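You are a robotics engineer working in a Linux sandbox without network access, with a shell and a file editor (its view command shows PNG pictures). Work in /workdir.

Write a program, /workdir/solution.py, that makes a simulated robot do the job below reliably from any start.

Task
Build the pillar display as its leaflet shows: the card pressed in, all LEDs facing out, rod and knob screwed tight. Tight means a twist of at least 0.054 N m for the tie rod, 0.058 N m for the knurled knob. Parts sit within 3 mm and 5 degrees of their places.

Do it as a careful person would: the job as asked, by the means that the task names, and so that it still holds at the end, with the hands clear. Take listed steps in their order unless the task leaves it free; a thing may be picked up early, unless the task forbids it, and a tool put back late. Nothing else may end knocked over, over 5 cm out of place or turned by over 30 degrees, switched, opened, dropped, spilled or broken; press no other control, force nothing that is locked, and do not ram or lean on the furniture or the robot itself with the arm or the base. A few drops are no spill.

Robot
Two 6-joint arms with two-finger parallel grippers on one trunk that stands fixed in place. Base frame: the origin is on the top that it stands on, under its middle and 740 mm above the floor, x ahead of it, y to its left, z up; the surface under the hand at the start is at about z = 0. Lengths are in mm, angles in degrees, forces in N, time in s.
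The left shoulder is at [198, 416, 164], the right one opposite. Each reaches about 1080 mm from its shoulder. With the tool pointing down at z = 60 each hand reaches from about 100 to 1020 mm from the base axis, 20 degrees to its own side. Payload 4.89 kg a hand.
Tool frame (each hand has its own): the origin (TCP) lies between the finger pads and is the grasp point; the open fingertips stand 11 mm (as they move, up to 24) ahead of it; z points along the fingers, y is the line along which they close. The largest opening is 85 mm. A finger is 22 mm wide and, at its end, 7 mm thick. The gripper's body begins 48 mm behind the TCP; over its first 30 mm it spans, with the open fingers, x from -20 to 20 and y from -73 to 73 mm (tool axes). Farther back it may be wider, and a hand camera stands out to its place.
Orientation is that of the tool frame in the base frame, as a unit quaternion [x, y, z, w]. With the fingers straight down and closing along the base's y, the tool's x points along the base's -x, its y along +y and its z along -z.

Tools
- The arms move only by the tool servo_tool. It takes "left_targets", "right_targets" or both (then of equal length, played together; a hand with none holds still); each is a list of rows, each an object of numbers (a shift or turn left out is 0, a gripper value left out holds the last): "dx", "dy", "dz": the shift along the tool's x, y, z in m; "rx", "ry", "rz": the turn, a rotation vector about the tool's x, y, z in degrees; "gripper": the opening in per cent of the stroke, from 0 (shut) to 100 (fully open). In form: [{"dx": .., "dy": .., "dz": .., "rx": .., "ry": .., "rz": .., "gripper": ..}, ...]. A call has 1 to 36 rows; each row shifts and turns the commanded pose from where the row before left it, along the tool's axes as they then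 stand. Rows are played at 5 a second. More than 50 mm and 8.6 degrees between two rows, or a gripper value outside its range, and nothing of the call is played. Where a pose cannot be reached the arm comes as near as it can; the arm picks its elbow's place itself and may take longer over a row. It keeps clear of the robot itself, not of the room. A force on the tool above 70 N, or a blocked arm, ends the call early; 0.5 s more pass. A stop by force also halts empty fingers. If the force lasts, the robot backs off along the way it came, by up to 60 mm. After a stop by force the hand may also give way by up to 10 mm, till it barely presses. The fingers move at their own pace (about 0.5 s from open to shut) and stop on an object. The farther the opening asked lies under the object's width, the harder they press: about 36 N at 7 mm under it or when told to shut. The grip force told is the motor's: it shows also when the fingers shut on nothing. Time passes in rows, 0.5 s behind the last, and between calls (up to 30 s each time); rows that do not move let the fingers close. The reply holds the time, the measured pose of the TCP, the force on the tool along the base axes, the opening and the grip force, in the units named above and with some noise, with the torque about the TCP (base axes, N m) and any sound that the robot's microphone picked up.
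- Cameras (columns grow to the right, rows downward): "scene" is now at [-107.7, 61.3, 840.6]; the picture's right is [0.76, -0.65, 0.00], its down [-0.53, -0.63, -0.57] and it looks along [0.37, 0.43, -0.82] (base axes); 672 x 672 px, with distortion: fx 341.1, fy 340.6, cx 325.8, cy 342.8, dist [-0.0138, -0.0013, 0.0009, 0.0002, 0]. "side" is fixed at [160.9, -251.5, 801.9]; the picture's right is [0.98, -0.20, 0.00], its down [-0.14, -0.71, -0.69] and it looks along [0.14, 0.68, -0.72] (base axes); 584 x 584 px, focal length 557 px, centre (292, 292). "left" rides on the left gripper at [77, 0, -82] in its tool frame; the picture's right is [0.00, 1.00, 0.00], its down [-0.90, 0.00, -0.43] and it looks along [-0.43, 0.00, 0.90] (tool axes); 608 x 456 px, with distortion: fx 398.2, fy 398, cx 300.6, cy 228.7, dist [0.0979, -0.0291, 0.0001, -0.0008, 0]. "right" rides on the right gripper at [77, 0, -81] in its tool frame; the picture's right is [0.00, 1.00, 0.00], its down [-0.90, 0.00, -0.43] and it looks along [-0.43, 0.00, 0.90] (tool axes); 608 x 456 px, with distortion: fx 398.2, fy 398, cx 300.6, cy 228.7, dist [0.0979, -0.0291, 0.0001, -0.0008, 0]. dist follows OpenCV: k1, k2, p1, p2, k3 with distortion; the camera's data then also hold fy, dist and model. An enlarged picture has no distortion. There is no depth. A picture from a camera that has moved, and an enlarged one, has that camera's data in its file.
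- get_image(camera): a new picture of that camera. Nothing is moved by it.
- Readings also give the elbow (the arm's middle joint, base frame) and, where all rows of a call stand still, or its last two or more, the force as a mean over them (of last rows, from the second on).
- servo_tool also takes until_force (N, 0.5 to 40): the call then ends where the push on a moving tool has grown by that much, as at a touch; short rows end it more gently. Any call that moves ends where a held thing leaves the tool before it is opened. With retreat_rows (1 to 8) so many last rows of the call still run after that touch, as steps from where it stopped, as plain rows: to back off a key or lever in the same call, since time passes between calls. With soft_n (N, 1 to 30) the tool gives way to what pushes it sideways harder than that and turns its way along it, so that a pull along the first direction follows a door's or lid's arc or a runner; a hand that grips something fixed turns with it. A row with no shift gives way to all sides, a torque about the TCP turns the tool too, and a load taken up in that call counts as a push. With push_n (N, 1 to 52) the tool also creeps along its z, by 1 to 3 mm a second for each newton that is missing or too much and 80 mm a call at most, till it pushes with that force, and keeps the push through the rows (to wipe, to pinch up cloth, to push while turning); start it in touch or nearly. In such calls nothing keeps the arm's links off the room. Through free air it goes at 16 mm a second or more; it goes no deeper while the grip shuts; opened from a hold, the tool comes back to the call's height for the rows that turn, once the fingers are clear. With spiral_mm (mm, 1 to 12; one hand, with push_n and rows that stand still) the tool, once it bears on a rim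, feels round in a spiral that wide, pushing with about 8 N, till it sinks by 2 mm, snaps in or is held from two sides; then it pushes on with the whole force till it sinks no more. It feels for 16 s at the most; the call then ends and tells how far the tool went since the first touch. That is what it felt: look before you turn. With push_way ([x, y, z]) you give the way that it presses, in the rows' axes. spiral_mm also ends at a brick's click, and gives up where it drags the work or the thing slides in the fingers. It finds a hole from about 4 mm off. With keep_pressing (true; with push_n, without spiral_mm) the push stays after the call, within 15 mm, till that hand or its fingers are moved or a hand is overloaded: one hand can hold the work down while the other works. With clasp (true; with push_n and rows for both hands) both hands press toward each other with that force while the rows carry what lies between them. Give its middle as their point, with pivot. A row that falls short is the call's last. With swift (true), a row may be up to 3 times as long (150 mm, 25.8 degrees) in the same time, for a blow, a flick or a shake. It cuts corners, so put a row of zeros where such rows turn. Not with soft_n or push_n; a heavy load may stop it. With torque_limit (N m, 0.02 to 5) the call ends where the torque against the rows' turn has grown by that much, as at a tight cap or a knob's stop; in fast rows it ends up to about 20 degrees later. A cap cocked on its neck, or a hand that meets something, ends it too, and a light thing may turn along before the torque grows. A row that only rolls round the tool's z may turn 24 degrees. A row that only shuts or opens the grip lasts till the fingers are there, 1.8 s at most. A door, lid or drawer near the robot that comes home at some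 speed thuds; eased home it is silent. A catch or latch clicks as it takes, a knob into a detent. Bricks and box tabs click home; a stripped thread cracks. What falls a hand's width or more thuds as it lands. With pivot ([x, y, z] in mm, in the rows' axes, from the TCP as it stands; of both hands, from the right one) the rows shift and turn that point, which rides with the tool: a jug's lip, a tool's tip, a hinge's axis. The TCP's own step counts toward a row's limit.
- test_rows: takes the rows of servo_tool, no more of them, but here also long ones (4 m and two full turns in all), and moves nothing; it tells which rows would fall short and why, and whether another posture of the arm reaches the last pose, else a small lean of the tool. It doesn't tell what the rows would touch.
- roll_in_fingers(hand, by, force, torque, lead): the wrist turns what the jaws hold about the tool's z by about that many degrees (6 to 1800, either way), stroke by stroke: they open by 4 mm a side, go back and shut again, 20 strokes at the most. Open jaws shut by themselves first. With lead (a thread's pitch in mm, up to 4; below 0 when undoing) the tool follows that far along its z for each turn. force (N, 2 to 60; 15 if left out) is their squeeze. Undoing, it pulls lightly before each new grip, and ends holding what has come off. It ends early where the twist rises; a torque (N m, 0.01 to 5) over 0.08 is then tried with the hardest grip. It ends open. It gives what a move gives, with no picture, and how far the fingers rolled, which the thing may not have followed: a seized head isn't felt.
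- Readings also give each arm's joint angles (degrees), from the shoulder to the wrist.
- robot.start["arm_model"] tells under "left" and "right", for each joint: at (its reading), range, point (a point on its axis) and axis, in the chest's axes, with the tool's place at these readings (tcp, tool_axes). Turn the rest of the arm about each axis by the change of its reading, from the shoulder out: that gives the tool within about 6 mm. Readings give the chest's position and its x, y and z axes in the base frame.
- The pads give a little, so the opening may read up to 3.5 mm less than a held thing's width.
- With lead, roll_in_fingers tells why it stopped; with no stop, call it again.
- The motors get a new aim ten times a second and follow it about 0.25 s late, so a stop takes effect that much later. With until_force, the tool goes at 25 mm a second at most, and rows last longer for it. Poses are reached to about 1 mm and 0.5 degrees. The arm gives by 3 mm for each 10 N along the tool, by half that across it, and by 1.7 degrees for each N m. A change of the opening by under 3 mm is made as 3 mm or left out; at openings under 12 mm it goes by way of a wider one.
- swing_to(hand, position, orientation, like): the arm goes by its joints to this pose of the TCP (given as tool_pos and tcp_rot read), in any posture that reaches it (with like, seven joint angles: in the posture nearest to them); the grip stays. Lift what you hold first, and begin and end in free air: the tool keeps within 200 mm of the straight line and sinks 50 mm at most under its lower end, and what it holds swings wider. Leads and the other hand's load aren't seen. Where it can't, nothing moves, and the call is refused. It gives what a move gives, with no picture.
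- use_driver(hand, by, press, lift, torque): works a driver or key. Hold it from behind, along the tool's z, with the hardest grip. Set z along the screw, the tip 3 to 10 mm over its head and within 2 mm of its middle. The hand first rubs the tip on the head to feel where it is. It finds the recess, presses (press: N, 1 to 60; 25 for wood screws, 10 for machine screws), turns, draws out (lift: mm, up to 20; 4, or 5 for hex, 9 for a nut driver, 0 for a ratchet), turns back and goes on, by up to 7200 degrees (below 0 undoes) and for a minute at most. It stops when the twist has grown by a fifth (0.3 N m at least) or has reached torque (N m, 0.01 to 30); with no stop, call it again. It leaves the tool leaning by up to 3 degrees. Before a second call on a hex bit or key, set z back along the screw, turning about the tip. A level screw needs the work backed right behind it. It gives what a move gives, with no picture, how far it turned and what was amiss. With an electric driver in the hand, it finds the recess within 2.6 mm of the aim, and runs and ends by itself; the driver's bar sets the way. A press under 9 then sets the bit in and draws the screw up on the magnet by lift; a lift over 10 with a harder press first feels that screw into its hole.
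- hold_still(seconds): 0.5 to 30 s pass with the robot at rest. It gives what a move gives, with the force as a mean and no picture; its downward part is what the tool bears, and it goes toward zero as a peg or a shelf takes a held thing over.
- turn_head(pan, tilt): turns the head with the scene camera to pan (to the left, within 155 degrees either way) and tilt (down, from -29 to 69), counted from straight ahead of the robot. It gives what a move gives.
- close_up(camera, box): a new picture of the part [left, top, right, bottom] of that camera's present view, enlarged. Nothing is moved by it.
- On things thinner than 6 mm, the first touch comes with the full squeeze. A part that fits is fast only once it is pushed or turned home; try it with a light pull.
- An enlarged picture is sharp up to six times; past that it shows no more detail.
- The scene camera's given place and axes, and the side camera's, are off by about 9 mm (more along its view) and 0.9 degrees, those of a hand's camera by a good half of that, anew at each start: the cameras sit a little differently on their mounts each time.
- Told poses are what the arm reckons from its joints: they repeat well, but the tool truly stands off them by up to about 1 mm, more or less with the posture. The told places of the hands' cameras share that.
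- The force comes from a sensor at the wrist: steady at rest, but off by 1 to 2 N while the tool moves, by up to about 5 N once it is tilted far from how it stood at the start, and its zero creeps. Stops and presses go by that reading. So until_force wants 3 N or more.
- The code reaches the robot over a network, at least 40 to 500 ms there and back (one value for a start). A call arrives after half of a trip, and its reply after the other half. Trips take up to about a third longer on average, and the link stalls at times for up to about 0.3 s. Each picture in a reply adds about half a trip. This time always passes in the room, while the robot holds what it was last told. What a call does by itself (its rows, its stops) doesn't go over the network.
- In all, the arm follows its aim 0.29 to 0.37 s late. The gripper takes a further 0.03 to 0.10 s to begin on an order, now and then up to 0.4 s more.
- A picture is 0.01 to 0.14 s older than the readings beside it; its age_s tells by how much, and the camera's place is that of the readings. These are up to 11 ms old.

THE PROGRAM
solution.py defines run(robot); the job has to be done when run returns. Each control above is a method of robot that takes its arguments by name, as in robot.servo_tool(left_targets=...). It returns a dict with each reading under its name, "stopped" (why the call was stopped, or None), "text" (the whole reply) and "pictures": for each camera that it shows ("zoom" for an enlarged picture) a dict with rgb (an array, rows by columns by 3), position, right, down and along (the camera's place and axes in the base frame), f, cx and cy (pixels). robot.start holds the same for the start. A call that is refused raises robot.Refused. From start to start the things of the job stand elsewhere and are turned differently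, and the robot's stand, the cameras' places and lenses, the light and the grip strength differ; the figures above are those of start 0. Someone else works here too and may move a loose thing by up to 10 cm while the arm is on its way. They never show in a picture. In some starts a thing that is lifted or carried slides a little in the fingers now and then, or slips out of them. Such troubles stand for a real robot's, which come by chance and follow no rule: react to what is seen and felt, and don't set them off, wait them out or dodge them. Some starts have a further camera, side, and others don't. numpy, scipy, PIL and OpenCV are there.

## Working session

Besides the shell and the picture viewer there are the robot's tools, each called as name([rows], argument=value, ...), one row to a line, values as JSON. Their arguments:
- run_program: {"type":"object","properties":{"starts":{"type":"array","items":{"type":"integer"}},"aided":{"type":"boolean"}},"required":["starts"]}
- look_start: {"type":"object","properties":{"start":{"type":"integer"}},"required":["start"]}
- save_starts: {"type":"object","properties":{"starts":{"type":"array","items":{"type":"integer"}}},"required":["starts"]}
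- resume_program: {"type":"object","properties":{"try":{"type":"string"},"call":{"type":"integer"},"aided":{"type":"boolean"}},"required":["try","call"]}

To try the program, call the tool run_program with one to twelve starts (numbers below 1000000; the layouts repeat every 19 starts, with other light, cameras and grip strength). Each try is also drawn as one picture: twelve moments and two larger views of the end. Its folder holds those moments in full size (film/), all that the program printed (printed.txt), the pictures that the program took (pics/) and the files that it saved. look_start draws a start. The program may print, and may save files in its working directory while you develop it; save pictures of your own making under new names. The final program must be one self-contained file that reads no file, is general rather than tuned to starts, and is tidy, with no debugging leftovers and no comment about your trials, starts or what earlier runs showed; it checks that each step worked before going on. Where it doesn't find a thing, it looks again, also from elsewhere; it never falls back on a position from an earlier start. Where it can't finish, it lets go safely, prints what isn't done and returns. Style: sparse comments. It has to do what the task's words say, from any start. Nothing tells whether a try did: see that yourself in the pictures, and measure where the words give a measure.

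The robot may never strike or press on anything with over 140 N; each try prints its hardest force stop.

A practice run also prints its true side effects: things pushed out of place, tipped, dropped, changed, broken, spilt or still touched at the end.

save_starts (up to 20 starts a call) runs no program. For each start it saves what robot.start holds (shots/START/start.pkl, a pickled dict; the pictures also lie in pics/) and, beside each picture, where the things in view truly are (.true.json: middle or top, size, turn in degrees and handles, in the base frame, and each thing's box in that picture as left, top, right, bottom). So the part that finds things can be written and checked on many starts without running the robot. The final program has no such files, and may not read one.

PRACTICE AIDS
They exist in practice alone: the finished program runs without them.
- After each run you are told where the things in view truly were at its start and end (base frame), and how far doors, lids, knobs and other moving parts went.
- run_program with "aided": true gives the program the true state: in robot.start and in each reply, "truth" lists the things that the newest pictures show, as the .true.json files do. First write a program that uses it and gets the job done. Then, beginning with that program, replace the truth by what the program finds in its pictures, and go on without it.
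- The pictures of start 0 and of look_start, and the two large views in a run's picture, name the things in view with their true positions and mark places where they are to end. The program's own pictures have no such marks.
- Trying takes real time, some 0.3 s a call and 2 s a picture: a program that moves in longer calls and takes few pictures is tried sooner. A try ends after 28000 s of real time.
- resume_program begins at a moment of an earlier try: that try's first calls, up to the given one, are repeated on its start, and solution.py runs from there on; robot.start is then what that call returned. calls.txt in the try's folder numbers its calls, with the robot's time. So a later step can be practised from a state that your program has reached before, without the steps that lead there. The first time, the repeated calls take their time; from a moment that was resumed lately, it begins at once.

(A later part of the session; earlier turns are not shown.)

```bash
cd /workdir; wc -l src/*.py; ls runs | tail -20; cat src/h_job.py
```

```text
   257 src/a_shapes.py
   231 src/b_arm.py
   314 src/c_plan.py
   204 src/d_view.py
   182 src/e_find.py
   365 src/ee_stray.py
   298 src/f_rig.py
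   396 src/g_sight.py
   474 src/h_job.py
  2721 total
040_start79
040_start80
040_start81
041_start71
042_start71
042_start78
042_start80
042_start96
042_start98
043_start58
043_start68
043_start71
043_start78
043_start79
043_start80
044_start100
044_start101
044_start102
044_start103
044_start104


# ---------------------------------------------------------------- the job

TIGHT = 0.08  # N m
NAMES = {'card': 'card', 'rod': 'tie rod', 'post': 'corner post', 'module': 'LED module', 'cap': 'cap', 'knob': 'knob'}


class Slid(Trouble):
    """The held part has slid so far that it has to be taken anew."""


def hops(option):
    """Offsets to try in turn when a part does not go in."""
    if option.parent is None:
        return [(0, 0)]
    if option.grasp.edgewise:
        return [(0, y * (1.4 if option.part.kind == 'card' else 3)) for y in (0, 1, -1, 2, -2, 3, -3, 4, -4)]
    if option.parent.kind == 'rack':
        return [(0, 0), (3, 0), (-3, 0), (6, 0), (-6, 0), (0, 3), (0, -3)]
    if option.part.kind == 'module':
        return [(x, y) for y in (0, 2.5, -2.5) for x in (0, 1.6, -1.6, 3.2, -3.2)]
    rings = [(r * math.cos(a), r * math.sin(a)) for r, n in ((1.8, 6), (3.6, 10))
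             for a in np.arange(n) * 2 * math.pi / n]
    return [(0, 0)] + sorted(rings, key=lambda hop: math.hypot(hop[0], 1.2 * hop[1]))


class Job:
    def __init__(self, robot):
        self.rig = Rig(robot)
        self.world = self.rig.world
        self.planner = Planner(self.world)
        self.sight = Sight(self.rig, self.planner)
        self.base, self.rack = self.sight.kit['base'], self.sight.kit['rack']
        self.todo = list(ORDER)
        self.rack_moved, self.lost, self.card_home = np.zeros(2), None, False

    def clearance(self, part, grasp):
        """How far the hand draws back from a grasp to have its fingers well over the part."""
        return part.corners()[:, 2].max() - apply(part.T @ grasp.G, (0, 0, PAD))[2] + 40

    def seize(self, option):
        """Looks at a part and shuts the fingers on it."""
        part, arm, grasp = option.part, option.arm, option.grasp
        height = self.clearance(part, grasp)
        self.sight.calibrate(arm)
        if not part.astray:
            self.rig.grip(arm, 85)
            self.sight.look([arm], part.parent or part, part.T @ grasp.G)
        self.rig.grip(arm, grasp.width + SPARE)
        self.rig.travel(arm, part.drawn(grasp.G, height))
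        try:
            self.sight.pinpoint(arm, part)
            self.close_on(option, height)
        except Missing:
            if not part.astray:
                self.sight.look([arm], part.parent or part)
            raise

    def close_on(self, option, height):
        part, arm, grasp = option.part, option.arm, option.grasp
        self.rig.move(arm, [part.drawn(grasp.G, h) for h in (height, height - 24)], 15)
        blocked = self.rig.feel(arm, part.T @ grasp.G)
        if not blocked:
            self.rig.grip(arm, 0)
        note('seize', part.kind, blocked, arm.opening, untwist(inv(arm.T) @ part.T @ grasp.G), self.rig.force(arm))  # DBG
        if blocked or abs(arm.opening - grasp.width) > 2.5:
            self.world.shunned[arm].append(part.T @ grasp.G)
            self.rig.grip(arm, grasp.width + SPARE)
            self.rig.move(arm, part.drawn(grasp.G, height), 15)
            raise Missing(f'the fingers missed the {part.kind}')

    def take(self, option):
        """Takes a part and lifts it; True if it had fallen into its seat and could be finished where it was."""
        part, arm, grasp = option.part, option.arm, option.grasp
        self.seize(option)
        if part.parent is self.rack and len(self.world.on(self.rack)) == 1 and norm(self.rack_moved) > 20:
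            self.slide(option, self.rack, -self.rack_moved)
        pad, depth = shift(z=PAD), stroke_of(part, part.parent) + part.sunk
        off = untwist(inv(arm.T @ pad) @ part.T @ grasp.G @ pad) * (1, 0, 1, 0, 1, 0)
        lifted = [part.drawn(grasp.G, depth + HOVER)]
        entered = option.parent is self.base and misfit(part, raised(option.target, self.height(option))) < 3
        if not part.astray:
            part.home = part.parent, part.local
        part.attach(arm, arm.T @ pad @ twist(off) @ inv(grasp.G @ pad))
        part.views, part.sunk = [], 0
        arm.held, arm.gripped, arm.slid, self.rig.sounds = part, arm.opening, 0.0, ''
        if entered and self.height(option) < option.stroke + 1.5 and self.holds(option):
            return True
        if depth == 0:
            low = raised(arm.aim, 6)
            aside = (self.rig.way_up(arm, low, 0) or [low])[0]
            lifted = [low, aside, raised(aside, HOVER - 6)]
        self.rig.move(arm, lifted, 10)
        return False

    def slide(self, option, thing, offset):
        """Drags a thing by what is in the fingers, easing its weight so that it does not jam."""
        arm, before = option.arm, option.arm.T
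        start = raised(arm.aim, 3)
        self.rig.move(arm, start, pressing=True)
        self.rig.feel(arm, shift(*offset * (1 + 3 / norm(offset))) @ start, 35)
        self.rig.move(arm, shift(*(arm.T - before)[:2, 3]) @ before)
        moved = (arm.T - before)[:2, 3]
        note('slide', thing.kind, offset, moved)  # DBG
        thing.local = shift(*moved) @ thing.local
        if thing is self.rack:
            self.rack_moved = self.rack_moved + moved

    def let_go(self, option):
        arm = option.arm
        self.rig.grip(arm, option.grasp.width + LOOSE)
        self.rig.move(arm, raised(arm.aim, self.clearance(option.part, option.grasp)), 15)

    def make_room(self):
        """Slides the rack and the base away from a shoulder where they stand too near it."""
        for _ in range(3):
            offsets = self.planner.make_room(self.base, self.rack, self.todo)
            note('room', *offsets)  # DBG
            if not np.any(offsets):
                return
            for thing, offset in zip((self.rack, self.base), offsets):
                option = self.planner.drag(thing, offset) if offset.any() else None
                if option:
                    self.seize(option)
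                    self.slide(option, thing, offset)
                    self.let_go(option)
                    self.sight.look([option.arm], thing, option.arm.T)

    def prepare(self):
        main = min(self.world.arms, key=lambda arm: norm(arm.foot - self.base.T[:3, 3]))
        self.sight.calibrate(main)
        for kind in ('rack', 'holder'):
            self.sight.look(self.world.arms, self.sight.kit[kind])
        self.sight.fence()
        self.make_room()

    def detour(self, part):
        """A first move for a part on the table that cannot go to the base as it is."""
        planner, spots = self.planner, self.sight.free_spots(part)
        if not part.astray:
            return planner.relay(part, spots, lambda: planner.to_base(part, self.base))
        return planner.rescue(part, self.base, spots) or part.kind != 'cap' and planner.relay(
            part, self.sight.free_spots(part, part.shape.height / 2), lambda: planner.rescue(part, self.base, spots[:4]),
            lying(part)) or None

    def nudge(self, part):
        """Drags a stray part that cannot be taken where it lies to where it can, or at least to another place."""
        kept, drags = part.local, []
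        for drag in self.planner.fingertip_drags(part, [T for thing, T in self.sight.refuted if thing is part]):
            part.local = shift(*drag[2]) @ kept
            drags = [drag] if self.detour(part) else drags or [drag, None]
            if len(drags) == 1:
                break
        part.local = kept
        if drags:
            arm, T, offset = drags[0]
            self.rig.grip(arm, 0)
            self.rig.travel(arm, raised(T, 40))
            if self.rig.feel(arm, raised(T, -8), 6, 3):
                start = arm.T
                self.rig.move(arm, raised(start, -2.5), pressing=True)
                self.rig.move(arm, shift(*offset) @ arm.aim, 6, pressing=True, until_force=18)
                part.local = shift(*(arm.T - start)[:2, 3]) @ kept
                note('nudge', part.kind, offset, untwist(inv(T) @ start), (arm.T - start)[:3, 3], self.rig.force(arm), len(drags))  # DBG
            self.rig.move(arm, raised(arm.aim, 40), 15)

    def choose(self, kind):
        loose = next((t for t in self.world.things if t.kind == kind and t.parent is None), None)
        option = self.planner.next_move(kind, self.base) or loose and self.detour(loose)
        if loose and (option is None and (loose.astray or not self.planner.all_picks(loose))
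                      or loose.astray and self.sight.trust(loose, loose.T) < 0.65):
            self.nudge(loose)
            self.lose(loose)
            raise Trouble(f'the {kind} could not be taken where it lay')
        if option is None:
            self.make_room()
            raise Trouble(f'no arm can bring the {kind} to the base')
        note('choose', kind, option.arm.name, f'{option.cost:.1f}', option.parent and option.parent.kind, np.round(option.seat[:3, 3]), option.grasp.width, f'{math.degrees(math.acos(min(1, -option.grasp.G[2, 2]))):.0f}')  # DBG
        return option

    def height(self, option):
        """How far the part is above its seat."""
        return option.part.T[2, 3] - option.target[2, 3]

    def check_grasp(self, option, limit):
        part, arm = option.part, option.arm
        self.sight.in_hand(arm)
        swing = gap(inv(part.local), option.grasp.G)[1] * (part.kind == 'cap')
        if option.parent is self.base and (arm.slid > limit or swing > 3.5):
            raise Slid(f'the {part.kind} has slid in the fingers')

    def aim(self, option):
        """Measures the seat and the held part from beside the seat, then goes over it."""
        part, arm = option.part, option.arm

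        def over(height):
            return raised(option.target @ inv(part.local), option.stroke + HOVER + height)
        if option.parent is None:
            self.rig.travel(arm, over(0))
        else:
            y = over(0)[:3, 1]
            poses = [((abs(a) + abs(b) + h) / 30, shift(*(a * unit(np.cross(UP, y)) + b * y)) @ over(h))
                     for a in (0, -40) for b in (22, -22, 50, -50) for h in (5, 35)]
            self.sight.look([arm], option.parent, over(0), poses)
        self.check_grasp(option, 8 if part.kind == 'card' else math.inf)
        self.rig.travel(arm, over(0))

    def insert(self, option):
        """Lowers the held part into its seat; if that fails, it is drawn straight out again unless it holds fast."""
        try:
            self.feel_in(option)
        except Trouble as trouble:
            out = raised(option.arm.aim, max(option.stroke - self.height(option), 0) + HOVER)
            if isinstance(trouble, Dropped) or not self.rig.feel(option.arm, out, 10):
                raise

    def feel_in(self, option):
        part, arm = option.part, option.arm
        height = option.stroke + 2
        for k, hop in enumerate(hops(option)):
            goal = option.target @ shift(*hop) @ inv(part.local)
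            self.rig.feel(arm, raised(goal, height + 3))
            note('over', part.kind, np.round(hop, 1), untwist(inv(option.target @ shift(*hop)) @ part.T))  # DBG
            touched = self.rig.feel(arm, raised(goal, -8), 6, 3.5, 10)
            note('touch', part.kind, touched, untwist(inv(option.target) @ part.T), self.rig.force(arm), truth(part))  # DBG
            if not touched or k == 0 and option.parent and self.sight.has_moved(arm, option.parent):
                break
            height = max(self.height(option), option.stroke)
            if self.holds(option):
                return
            self.rig.move(arm, raised(arm.aim, max(height - self.height(option), 0) + 3), 10)
        raise Trouble(f'the {part.kind} does not go in')

    def holds(self, option):
        """Finishes what the first touch began, and tells whether the part may be let go."""
        kind, height = option.part.kind, self.height(option)
        if option.parent is self.base and kind == 'card':
            return self.press_card(option)
        if option.parent is self.base and kind in ('rod', 'knob'):
            return self.start_thread(option)
        if kind != 'cap' and 4 < height < min(option.stroke - 8, 30):
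            self.rig.feel(option.arm, raised(option.arm.aim, -height - 8), 12, 3.5, 10)
            self.rig.move(option.arm, raised(option.arm.aim, 1.5))
            return True
        return height < (4 if option.parent else 12)

    def press_card(self, option):
        """Presses until the slot snaps; hard only once the slot has a hold of the card."""
        arm = option.arm
        if self.height(option) < 0.5 and 'snap' not in self.rig.sounds and not self.resists(arm, arm.T):
            return False
        if not self.snaps(arm, 15):
            entered = option.part.T
            if self.height(option) > 4.3 and not self.resists(arm, arm.T):
                return False
            if not self.snaps(arm, 24):
                if not self.resists(arm, arm.T):
                    raise Slid('the card has slid in the fingers')
                if option.grasp.edgewise:
                    return True
                self.bear_on_shield(option, raised(entered, 0.7))
                if not (self.snaps(arm, 32) or self.snaps(arm, 40) or self.resists(arm, arm.T)):
                    raise Slid('the card does not hold')
        self.rig.feel(arm, raised(arm.aim, -8), 10, 2)
        note('card', f'{self.height(option):.1f}', self.rig.force(arm))  # DBG
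        self.card_home = True
        return True

    def snaps(self, arm, force):
        """Presses straight down, allowing for the arm's greater give along the tool, unless a snap has been heard."""
        if 'snap' not in self.rig.sounds:
            give = 0.15 * force * (UP + arm.T[2, 2] * arm.T[:3, 2])
            self.rig.move(arm, shift(*-give - 7 * UP) @ arm.T, 2, until_force=force)
            note('card', force, f'{arm.held.T[2, 3] - 35.5:.1f}', self.rig.reply.get('heard'), self.rig.force(arm))  # DBG
        return 'snap' in self.rig.sounds

    def bear_on_shield(self, option, card):
        """Takes the card anew by its top, with the fingertips on the ledge of its shield, where they cannot slide."""
        arm = option.arm
        tips = apply(arm.T, lattice((-11, 11), (0,), (fingertip(2),)))
        tip = tips[tips[:, 2] < tips[:, 2].min() + 1].mean(0)
        self.rig.grip(arm, option.grasp.width + LOOSE)
        with suppress(Trouble):
            self.rig.move(arm, shift(*apply(card, (0, 0, 52.7)) - tip) @ arm.T, 10)
        self.rig.grip(arm, 0)
        option.part.attach(arm, card)
        arm.gripped, arm.slid = arm.opening, SAG
        note('shield', arm.opening)  # DBG

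    def resists(self, arm, T):
        """Whether the held part resists a light pull from the tool pose T."""
        self.rig.move(arm, T, pressing=True)
        rest = self.rig.force(arm)[2]
        self.rig.move(arm, raised(T, 2), pressing=True)
        note('pull', rest, rest - self.rig.force(arm)[2])  # DBG
        return rest - self.rig.force(arm)[2] > 1.5

    def start_thread(self, option):
        """Gives the part half a turn and tries with a light pull whether the thread has taken."""
        arm, axis, start = option.arm, option.target, raised(option.arm.aim, -1)
        spare = max(math.degrees(arm.config(start)[5]) + 169, 0)
        poses = [axis @ turn(z=-a) @ inv(axis) @ start for a in FIRST_TURN if a <= spare]
        self.rig.move(arm, poses, pressing=True)
        note('turned', f'{self.height(option):.1f}', self.rig.force(arm))  # DBG
        taken = self.resists(arm, raised(poses[-1], 1))
        self.rig.move(arm, raised(poses[-1], 0.8) if taken else [raised(T, 3) for T in poses[::-1]])
        return taken

    def tighten(self, option):
        """Turns a part whose thread has taken until the twist stops it twice running."""
        arm, stops, turned = option.arm, 0, 0.0
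        self.rig.grip(arm, option.grasp.width + LOOSE)
        centre = apply(option.target @ option.grasp.G, (0, 0, option.stroke * -0.6))
        centred = np.r_[arm.config(shift(*centre) @ DOWN)[:5], arm.config(arm.T)[5]]
        self.rig.move(arm, curve(arm, [arm.config(arm.aim), centred]))
        while stops < 2 and turned < 4000:
            reply = self.rig.read(self.rig.robot.roll_in_fingers(hand=arm.name, by=900, lead=1.0, torque=TIGHT))
            arm.aim, rolled = arm.T, abs(float(reply.get('fingers rolled', 900)))
            note('roll', reply['stopped'], rolled, arm.T[:3, 3], reply.get('heard'), arm.config(arm.T)[5])  # DBG
            stops = 0 if not reply['stopped'] else stops + 1 if rolled < 45 else 1
            turned += max(rolled, 45)
        return stops == 2

    def release(self, option):
        """Lets go of a part that is down in its place, and checks that it stays there."""
        part, arm, fitted = option.part, option.arm, option.parent is self.base
        arm.held = None
        part.attach(option.parent, option.target)
        if fitted and part.kind in ('rod', 'knob'):
            good = self.tighten(option)
            self.let_go(option)
        else:
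            self.let_go(option)
            good = self.card_home if fitted and part.kind == 'card' else self.sight.seated(arm, part)
        if not good or part.parent is None and part.kind not in TOPS:
            self.lose(part)
        elif fitted:
            self.todo.remove(part.kind)

    def refuge(self, option, at_home):
        """Where the held part can be put for a new grasp: where it came from, or on the bare table."""
        part, (parent, seat), places = option.part, option.part.home, []
        stands = [([np.eye(4)], 0)] * (part.kind not in ('card', 'rod'))
        for rests, length in stands + [(lying(part), part.shape.height / 2)] * (part.kind != 'cap'):
            spots = self.sight.free_spots(part, length)
            places += [(None, table_seats(some, rests)) for some in (spots[:6], spots[6:]) if some]
        places.insert(0 if at_home and parent else len(places), (parent, [seat @ turn(z=a) for a in TURNS[part.kind]]))
        return next(filter(None, (self.planner.seating(part, option.arm, option.grasp, *p) for p in places)), option)

    def deliver(self, option):
        """Places the held part; after a failure it tries afresh, and in the end stands the part somewhere safe."""
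        part, arm, grasp = option.part, option.arm, option.grasp
        at_home = itertools.cycle((True, False, False))
        for attempt in range(8):
            try:
                if attempt == 0 and part.upright:
                    self.check_grasp(option, 7 if part.shape.height < 100 else 14)
                self.aim(option)
                self.insert(option)
                return option
            except Trouble as trouble:
                if isinstance(trouble, Dropped):
                    raise
                print(f'Trying again: {trouble}.')
                note('trouble', trouble)  # DBG
                onward = attempt < 3 and option.parent is self.base and not isinstance(trouble, Slid)
            onward = onward and self.planner.seating(part, arm, grasp, *self.planner.open_seats(part, self.base))
            option = onward or self.refuge(option, next(at_home))
        raise Trouble(f'the {part.kind} cannot be set down')

    def lose(self, part):
        """Strikes a part off what is known, so that it is looked for next."""
        part.attach(None, part.T)
        self.sight.refuted.append((part, part.T))
        self.world.things.remove(part)
        self.lost = part

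    def recover(self):
        """Finds the lost part; it may be in a seat, in its holder or anywhere around."""
        part, (parent, local) = self.lost, self.lost.home or (None, self.lost.local)
        home, last = local if parent is None else parent.T @ local, part.T[:2, 3]
        seats = [self.base.T @ S for S in self.planner.open_seats(part, self.base)[1]]
        places = [last]
        for place in [home[:2, 3], self.base.T[:2, 3]] + [last + 230 * turn(z=a)[:2, 0] for a in range(0, 360, 60)]:
            places += [place] if norm(places - place).min() > 130 else []
        likely = [home, part.T, level(part.T)] + seats[::len(TURNS[part.kind])]
        part.local, part.views = self.sight.search(part, places, likely)
        if part.kind in ('post', 'module') and part.T[2, 2] < -0.3:
            part.local = part.T @ end_for_end(part)
        if part.shape.rounds:
            part.local = part.T @ turn(z=math.degrees(math.atan2(-part.T[2, 0], part.T[2, 1])))
        self.world.things.append(part)
        self.lost, part.home = None, (parent, local)
        seat = min((self.base.T @ S for S in self.planner.open_seats(part, self.base)[1]), key=lambda S: misfit(part, S))
        if misfit(part, seat) < 4 and part.kind in ('post', 'module', 'cap'):
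            part.attach(self.base, seat)
            part.views = []
            self.todo.remove(part.kind)
        elif parent and min(misfit(part, parent.T @ local @ turn(z=a)) for a in range(0, 360, 90)) < 7:
            part.attach(parent, part.T)
        elif part.kind in TOPS and misfit(part, level(part.T)) < 3:
            part.local, part.views = level(part.T), []
        elif part.upright:
            under = [t for t in self.sight.standing() if box_distances(part.T[:3, 3], t.T, t.shape.boxes) < 45]
            part.sunk = max([stroke_of(part, t) for t in under] + [0])
        note('found', part.kind, part.parent and part.parent.kind, part.astray, part.sunk, untwist(part.T), truth(part))  # DBG

    def step(self):
        if self.lost:
            return self.recover()
        option = self.choose(self.todo[0])
        part, arm = option.part, option.arm
        try:
            self.release(option if self.take(option) else self.deliver(option))
        except Dropped:
            note('dropped', part.kind, part.T[:3, 3])  # DBG
            arm.held = None
            self.lose(part)
            self.rig.grip(arm, option.grasp.width + LOOSE)
            self.rig.move(arm, raised(arm.aim, max(OVERHEAD - arm.T[2, 3], 40)), 15)
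            raise
        except Missing:
            self.lose(part)
            raise

    def loosen(self):
        """Opens fingers that were left shut."""
        for arm in self.world.arms:
            if arm.shut and arm.held is None:
                self.rig.grip(arm, arm.opening + LOOSE)

    def persist(self, action, attempts=6):
        for attempt in range(attempts):
            try:
                return action()
            except Trouble as trouble:
                if attempt == attempts - 1 or isinstance(trouble, Hopeless) or any(arm.held for arm in self.world.arms):
                    raise
                print(f'Trying again: {trouble}.')
                note('trouble', trouble)  # DBG
                self.loosen()

    def build(self):
        self.sight.survey()
        self.persist(self.prepare)
        for _ in range(5 * len(ORDER)):
            if not self.todo:
                return
            self.persist(self.step)
        raise Trouble('too many attempts have failed')

    def withdraw(self):
        """Lowers what is still held until it is borne, lets go and raises the hands."""
        for arm in self.world.arms:
            with suppress(Trouble):
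                if arm.held:
                    self.rig.feel(arm, raised(arm.aim, -arm.held.corners()[:, 2].min() - 8), 5)
            arm.held = None
            with suppress(Trouble):
                self.loosen()
                if arm.T[2, 3] < OVERHEAD + 70:
                    self.rig.move(arm, raised(arm.aim, OVERHEAD + 70 - arm.T[2, 3]), 15)


def run(robot):
    job = Job(robot)
    start_notes(job)  # DBG
    try:
        job.build()
        print('The pillar display is built.')
    except (Trouble, robot.Refused) as trouble:
        print(f'Stopped: {trouble}. Not done:', ', '.join(NAMES[kind] for kind in job.todo))
    job.withdraw()
```

```bash
cd /workdir; grep -v " spot \| cal \| orient " runs/044_start100/log.txt | cut -c1-220 | sed -n 1,140p
```

```text
98 survey 20 [  750.   510. -1490.] base 1.23 holder 1.11 rack 1.16 cap 1.16 knob 1.17
98 leaflet [622. -41. -92.]
126 eye right 5 [ 1.04 -6.78  7.59 -0.14  0.23 -0.06  0.54  0.77  0.04  0.01] 0.17
126 eye right 5 [ 1.04 -6.78  7.59 -0.14  0.23 -0.06 -0.   -0.    0.04 -0.  ] 0.17
126 eye right 5 [ 1.04 -6.78  7.58 -0.14  0.23 -0.06  0.    0.    0.04 -0.  ] 0.17
136 look rack n=64 s=0.56 [-0.31 -0.38  0.09  0.    0.    0.13] #6
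142 look holder n=82 s=0.72 [-4.92 -0.03  0.1   0.    0.   -0.21] #7
142 leaflet [622. -40. -92.]
142 room [0. 0.] [0. 0.]
142 choose card right 3.8 base [ 0. 17. 36.] 7 22
150 look holder n=79 s=0.75 [0.07 0.07 0.24 0.   0.   0.03] #8
157 pin card 0.00 [ 0.36  0.59 -0.3  -0.48  0.   -0.26]  n=139 s=0.64 [ 0.36  0.79 -0.3  -0.48  0.   -0.26] #9
164 seize card False 6.8 [-0.07  0.14 -0.32 -0.12  0.02 -0.24] [-0.47  0.36  0.87]
166 hand card 1 [-0.04  0.01  0.48  0.    0.09 -0.  ]  n=93 s=0.00 [0. 0. 0. 0. 0. 0.] #10
175 look base n=217 s=0.92 [-0.12 -0.29  0.17  0.    0.    0.03] #11
175 hand card 1 [-0.09  0.    0.27 -0.    0.09 -0.  ]  n=95 s=0.00 [0. 0. 0. 0. 0. 0.] #12
182 over card [0 0] [ 0.31 -0.46 11.7  -0.03 -0.08  0.  ]
186 touch card True [ 0.26 -0.04  2.9  -0.03 -0.08  0.  ] [-0.5 -0.4 -0.3] 
186 there base n=129 s=0.86 [-0.07  0.1   0.23  0.14 -0.04  0.04] #13
189 card 15 -0.2 snap [0.  0.8 0. ]
192 card -0.3 [ 0.1  0.5 -0.4]
196 choose rod right 0.0 base [ 0.  0. 26.] 12 0
202 look holder n=87 s=0.96 [ 0.17  0.06 -0.28  0.    0.    0.1 ] #14
206 pin rod 0.00 [ 1.1   0.65  0.42  1.97 -2.14 -0.  ]  n=101 s=0.78 [ 0.06 -0.08  0.17 -0.02  0.    0.  ] #15
215 seize rod False 12.1 [ 0.18  0.26  0.31 -0.23 -0.21  0.05] [ 0.17  0.68 -0.06]
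217 hand rod 1 [-0.78  0.71  0.61  0.37  0.37  0.  ]  n=82 s=0.00 [0. 0. 0. 0. 0. 0.] #16
223 look base n=315 s=0.82 [ 0.02 -0.11  0.11  0.    0.    0.01] #17
223 hand rod 1 [ 0.06 -0.06 -0.01 -0.03 -0.03  0.  ]  n=81 s=0.00 [0. 0. 0. 0. 0. 0.] #18
229 over rod [0 0] [ 0.35 -0.31 12.78 -0.14  0.18  0.25]
232 touch rod True [-0.07 -0.38  6.58  0.07  0.03  0.15] [0.  0.7 0.3] 
232 there base n=251 s=0.75 [-0.24  0.29  0.05  0.08 -0.01  0.  ] #19
238 turned 6.2 [-0.22  0.58 -0.22]
242 pull -2.99 6.029999999999999
305 roll None 900.0 [337.9 -77.  148.1] None -2.5341478509333375
364 roll None 900.0 [338.1 -77.5 144.9] None -2.5282245369000145
395 roll the twist at the wrist rose to the torque asked for 192.0 [338.  -77.1 143.4] None 0.15186726736161357
406 roll the twist at the wrist rose to the torque asked for 1.0 [338.  -77.  143.3] None 0.13902298801559274
409 choose post right 0.0 base [38. 38. 14.] 15 0
414 look holder n=89 s=0.96 [-0.48  0.02  0.42  0.    0.   -0.01] #20
420 pin post 0.00 [ 0.56 -0.03 -0.17 -0.06 -0.14 -0.04]  n=120 s=0.95 [ 0.5  -0.01 -0.17 -0.06 -0.14 -0.04] #21
427 seize post False 14.7 [ 0.08  0.19  0.25 -0.2  -0.41  0.03] [-0.46  0.5   0.31]
430 hand post 1 [-0.    0.01 -0.09 -0.   -0.    0.  ]  n=101 s=0.00 [0. 0. 0. 0. 0. 0.] #22
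435 look base n=442 s=0.79 [-0.13 -0.04  0.24  0.    0.    0.03] #23
435 hand post 1 [-0.04 -0.   -0.04  0.   -0.    0.  ]  n=101 s=0.00 [0. 0. 0. 0. 0. 0.] #24
441 over post [0 0] [-0.69  0.39 25.27  0.03  0.15 -0.24]
444 touch post True [-0.45  0.19 -0.23  0.03  0.15  0.34] [-0.1  0.5  0.8] 
444 there base n=365 s=0.74 [-0.14  0.1  -0.2   0.09  0.02  0.06] #25
448 seated post  n=122 s=0.94 [-0.22  0.01 -0.1  -0.1  -0.22  0.06] #26
448 choose post right 0.7 base [-38.  38.  14.] 15 0
454 look holder n=83 s=0.95 [ 0.39  0.34 -0.33  0.    0.   -0.01] #27
459 pin post 0.00 [-0.16 -0.13  0.24 -0.05 -0.11 -0.  ]  n=120 s=0.94 [-0.21 -0.11  0.24 -0.05 -0.11 -0.  ] #28
466 seize post False 14.7 [ 0.05  0.15  0.29 -0.07 -0.05 -0.17] [0.55 0.27 0.03]
469 hand post 1 [ 0.2  -0.    0.22 -0.   -0.04  0.  ]  n=101 s=0.00 [0. 0. 0. 0. 0. 0.] #29
475 look base n=363 s=0.82 [ 0.22  0.37 -0.13  0.    0.    0.01] #30
475 hand post 1 [ 0.58 -0.   -1.16 -0.   -0.25  0.  ]  n=101 s=0.00 [0. 0. 0. 0. 0. 0.] #31
481 over post [0 0] [-0.18  0.98 24.8   0.15 -0.17 -0.03]
484 touch post True [-0.98  0.11  0.19  0.04  0.23 -0.03] [-0.7  0.3  0.8] 
484 there base n=157 s=0.78 [-0.26  0.14  0.46  0.04  0.04  0.07] #32
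488 seated post  n=122 s=0.97 [-0.2   0.14  0.49 -0.07 -0.27  0.13] #33
488 choose post right 0.1 base [ 38. -38.  14.] 15 0
494 look holder n=87 s=0.96 [-0.12 -0.13  0.58  0.    0.    0.01] #34
499 pin post 0.00 [ 0.55 -0.22 -0.13 -0.07 -0.11 -0.02]  n=120 s=0.91 [ 0.5  -0.19 -0.13 -0.07 -0.11 -0.02] #35
506 seize post False 14.7 [0.12 0.57 0.55 0.02 0.18 0.01] [-0.41  0.55  0.82]
509 hand post 1 [-0.14  0.   -0.1   0.   -0.    0.  ]  n=101 s=0.00 [0. 0. 0. 0. 0. 0.] #36
515 look base n=569 s=0.76 [-0.15 -0.18  0.23  0.    0.    0.03] #37
515 hand post 1 [-0.1   0.   -0.06 -0.    0.01 -0.  ]  n=101 s=0.00 [0. 0. 0. 0. 0. 0.] #38
521 over post [0 0] [-0.39 -0.54 25.25 -0.07 -0.03 -0.28]
524 touch post True [-0.59  0.08 -0.05  0.07  0.04 -0.28] [0.2 0.3 0. ] 
524 there base n=398 s=0.74 [-0.4  -0.17  0.05 -0.    0.03 -0.1 ] #39
528 seated post  n=122 s=0.94 [ 0.25 -0.15 -0.01 -0.06 -0.23 -0.13] #40
528 choose post right 1.0 base [-38. -38.  14.] 15 0
534 look holder n=88 s=0.96 [ 0.22 -0.08 -0.43  0.    0.    0.02] #41
539 pin post 0.00 [ 0.02  0.1   0.19 -0.03 -0.09 -0.  ]  n=120 s=0.93 [-0.02  0.11  0.19 -0.03 -0.09 -0.  ] #42
546 seize post False 14.7 [ 0.02 -0.58  0.35 -0.21 -0.05 -0.19] [-0.55  0.35  0.9 ]
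549 hand post 1 [ 0.33 -0.    0.26 -0.   -0.13  0.  ]  n=101 s=0.00 [0. 0. 0. 0. 0. 0.] #43
556 look base n=415 s=0.88 [-0.12  0.14  0.3   0.    0.   -0.06] #44
556 hand post 1 [-0.22 -0.   -0.06 -0.    0.07 -0.  ]  n=101 s=0.00 [0. 0. 0. 0. 0. 0.] #45
562 over post [0 0] [ 0.34  0.3  25.35  0.07 -0.16  0.14]
564 touch post True [-0.39  0.26 -0.45  0.11 -0.06  0.14] [0.3 0.8 0.2] 
564 there base n=253 s=0.84 [-0.37 -0.04 -0.21  0.01  0.19  0.1 ] #46
568 seated post  n=123 s=0.95 [-0.07 -0.02  0.1  -0.06 -0.22  0.25] #47
568 choose module right 5.6 base [  0. -38.  34.] 13 22
577 look rack n=72 s=0.95 [-0.1  -0.15 -0.17  0.    0.   -0.  ] #48
582 pin module 0.82 [-0.67  0.02 -0.08 -0.01  0.41 -0.76]  n=177 s=0.60 [-0.49  0.02 -0.08 -0.01  0.41 -0.76] #49
582 pin module -0.66 [ -2.57  -0.09   0.04  -0.04   0.14 179.12]  n=176 s=0.59 [ 2.59  0.05  0.04  0.09  0.03 -0.88] #50
589 seize module False 13.2 [-0.06 -0.02 -0.27 -0.13  0.19 -0.21] [-0.52  0.6  -0.13]
592 hand module 1 [ -0.25  -0.01 -18.38   0.    -0.02  -0.  ]  n=212 s=0.00 [0. 0. 0. 0. 0. 0.] #51
595 hand module 2 [ -0.09   0.02 -18.32  -0.    -0.1   -0.  ]  n=212 s=0.00 [0. 0. 0. 0. 0. 0.] #52
595 trouble the module has slid in the fingers
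601 look rack n=46 s=0.92 [-0.4  -0.12  0.09  0.    0.    0.03] #53
601 hand module 1 [-0.29  0.    0.24  0.   -0.03  0.  ]  n=218 s=0.00 [0. 0. 0. 0. 0. 0.] #54
607 over module [0 0] [ 0.57 -0.09 28.8   0.04 -0.27  0.15]
610 touch module True [ 0.98  0.13  0.1   0.04 -0.27  0.15] [-1.   0.7  0.5] 
610 there rack n=54 s=0.91 [-0.34 -0.01  0.06 -0.06  0.07  0.05] #55
614 seated module  n=173 s=0.56 [-0.69  0.01  1.    0.    0.33 -0.48] #56
614 choose module right 5.6 base [  0. -38.  34.] 13 22
620 look rack n=72 s=0.95 [ 0.41  0.4  -0.24  0.    0.   -0.  ] #57
626 pin module 0.76 [-0.54  0.04  0.29  0.21  0.24 -0.02]  n=176 s=0.59 [-0.44 -0.05  0.29  0.21  0.24 -0.02] #58
626 pin module -0.64 [ -2.82   0.11   0.05   0.14  -0.52 179.85]  n=176 s=0.51 [ 2.78  0.03  0.05 -0.33 -0.09 -0.14] #59
632 seize module False 13.2 [ 0.48 -0.35  0.29 -0.22  0.    0.  ] [-0.7   0.78 -0.42]
635 hand module 1 [ 13.29  -0.03 -18.5   -0.    -5.99  -0.  ]  n=211 s=0.00 [0. 0. 0. 0. 0. 0.] #60
638 hand module 2 [ 13.32  -0.03 -18.46  -0.    -6.02  -0.  ]  n=211 s=0.00 [0. 0. 0. 0. 0. 0.] #61
638 trouble the module has slid in the fingers
643 look rack n=74 s=0.90 [-0.16 -0.13  0.16  0.    0.    0.01] #62
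643 hand module 1 [ 0.29 -0.01  0.1   0.   -0.12  0.  ]  n=217 s=0.00 [0. 0. 0. 0. 0. 0.] #63
649 over module [0 0] [-0.73  1.05 29.1   0.46  0.01  0.1 ]
652 touch module True [-0.01  0.37  1.4   0.3   0.    0.07] [-1.   0.5 -0.2] 
652 there rack n=56 s=0.85 [-0.58 -0.13  0.01 -0.03  0.12 -0.  ] #64
656 seated module  n=170 s=0.28 [-0.05 -1.91  0.68  0.59 -0.31 -1.  ] #65
677 follow cap 0.92 [-0.03  5.03 -0.03  0.    0.    0.03]
677 follow knob 0.84 [-5.85  9.61  0.    0.    0.    0.  ]
677 far module [ 289. -249.] 0.59 0.59 0.59 #66
705 near module 0.43  #67
705 found module None True 0 [ 229.67 -252.04   19.8    83.84   -5.33   34.63] 
705 choose module right 26.2 rack [ -1. -81.   4.] 13 25
727 pin2 module 0.45 [-0.01 -0.2  -0.01  0.   -0.01  0.06]  n=108 s=0.52 [0.13 0.03 0.06 0.   0.   0.  ] #68
734 seize module False 0.0 [ 0.2  -0.82 -0.33  0.16 -0.07 -0.07] [-0.66 -1.04  3.48]
738 trouble the fingers missed the module
759 far module [ 230. -252.] 0.66 0.66 0.66 #69
786 near module 0.52  #70
786 found module None True 0 [ 209.99 -257.45   14.01   83.03    8.79   30.17] 
786 choose module right 13.8 None [218.  23.   0.] 66 45
807 pin2 module 0.49 [ 0.03  0.73 -0.01  0.08 -0.05  1.01]  n=162 s=0.60 [-0.13  0.8   0.08  0.    0.    0.  ] #71
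815 seize module False 66.9 [-0.62  0.66  0.44  0.21  0.19  0.2 ] [0.14 1.25 2.56]
826 hand module 1 [-0.   -1.44 -0.82 -0.71  0.   -0.  ]  n=125 s=0.00 [0. 0. 0. 0. 0. 0.] #72
828 hand module 2 [-0.   -1.57 -0.8  -0.8   0.    0.  ]  n=125 s=0.00 [0. 0. 0. 0. 0. 0.] #73
835 over module [0 0] [ 0.06 -0.8   5.21 -0.29 -0.11 -0.09]
837 touch module True [ 0.2  -1.08  0.01 -0.29 -0.11 -0.09] [0.6 2.3 2.4] 
840 seated module  n=150 s=0.71 [ 0.51  0.47  0.81  0.16 -0.04 -1.37] #74
867 follow rack 0.88 [-1.98  0.4  -0.18  0.    0.    0.09]
867 follow cap 0.85 [ 1.22  1.85 -0.05  0.    0.    0.07]
867 far module [218.  23.] 0.42 0.42 0.42 #75
897 near module 0.30  #76
930 follow rack 0.94 [ 2.26 -0.44  0.22  0.    0.   -0.16]
930 far module [ 289. -249.] 0.19 0.19 0.16 #77
963 far module [338. -77.] 0.27 0.27 0.27 #78
995 near module 0.29  #79
995 found module None True 0 [217.83  23.89   0.22  -0.13  -0.33 133.33] 
995 choose module right 6.3 base [ 0. 38. 34.] 13 22
1018 pin2 module 0.28 [ 0.16  0.22 -0.54  0.28 -0.18  0.06]  n=240 s=0.42 [ 0.87 -0.    0.55  0.    0.    0.  ] #80
```

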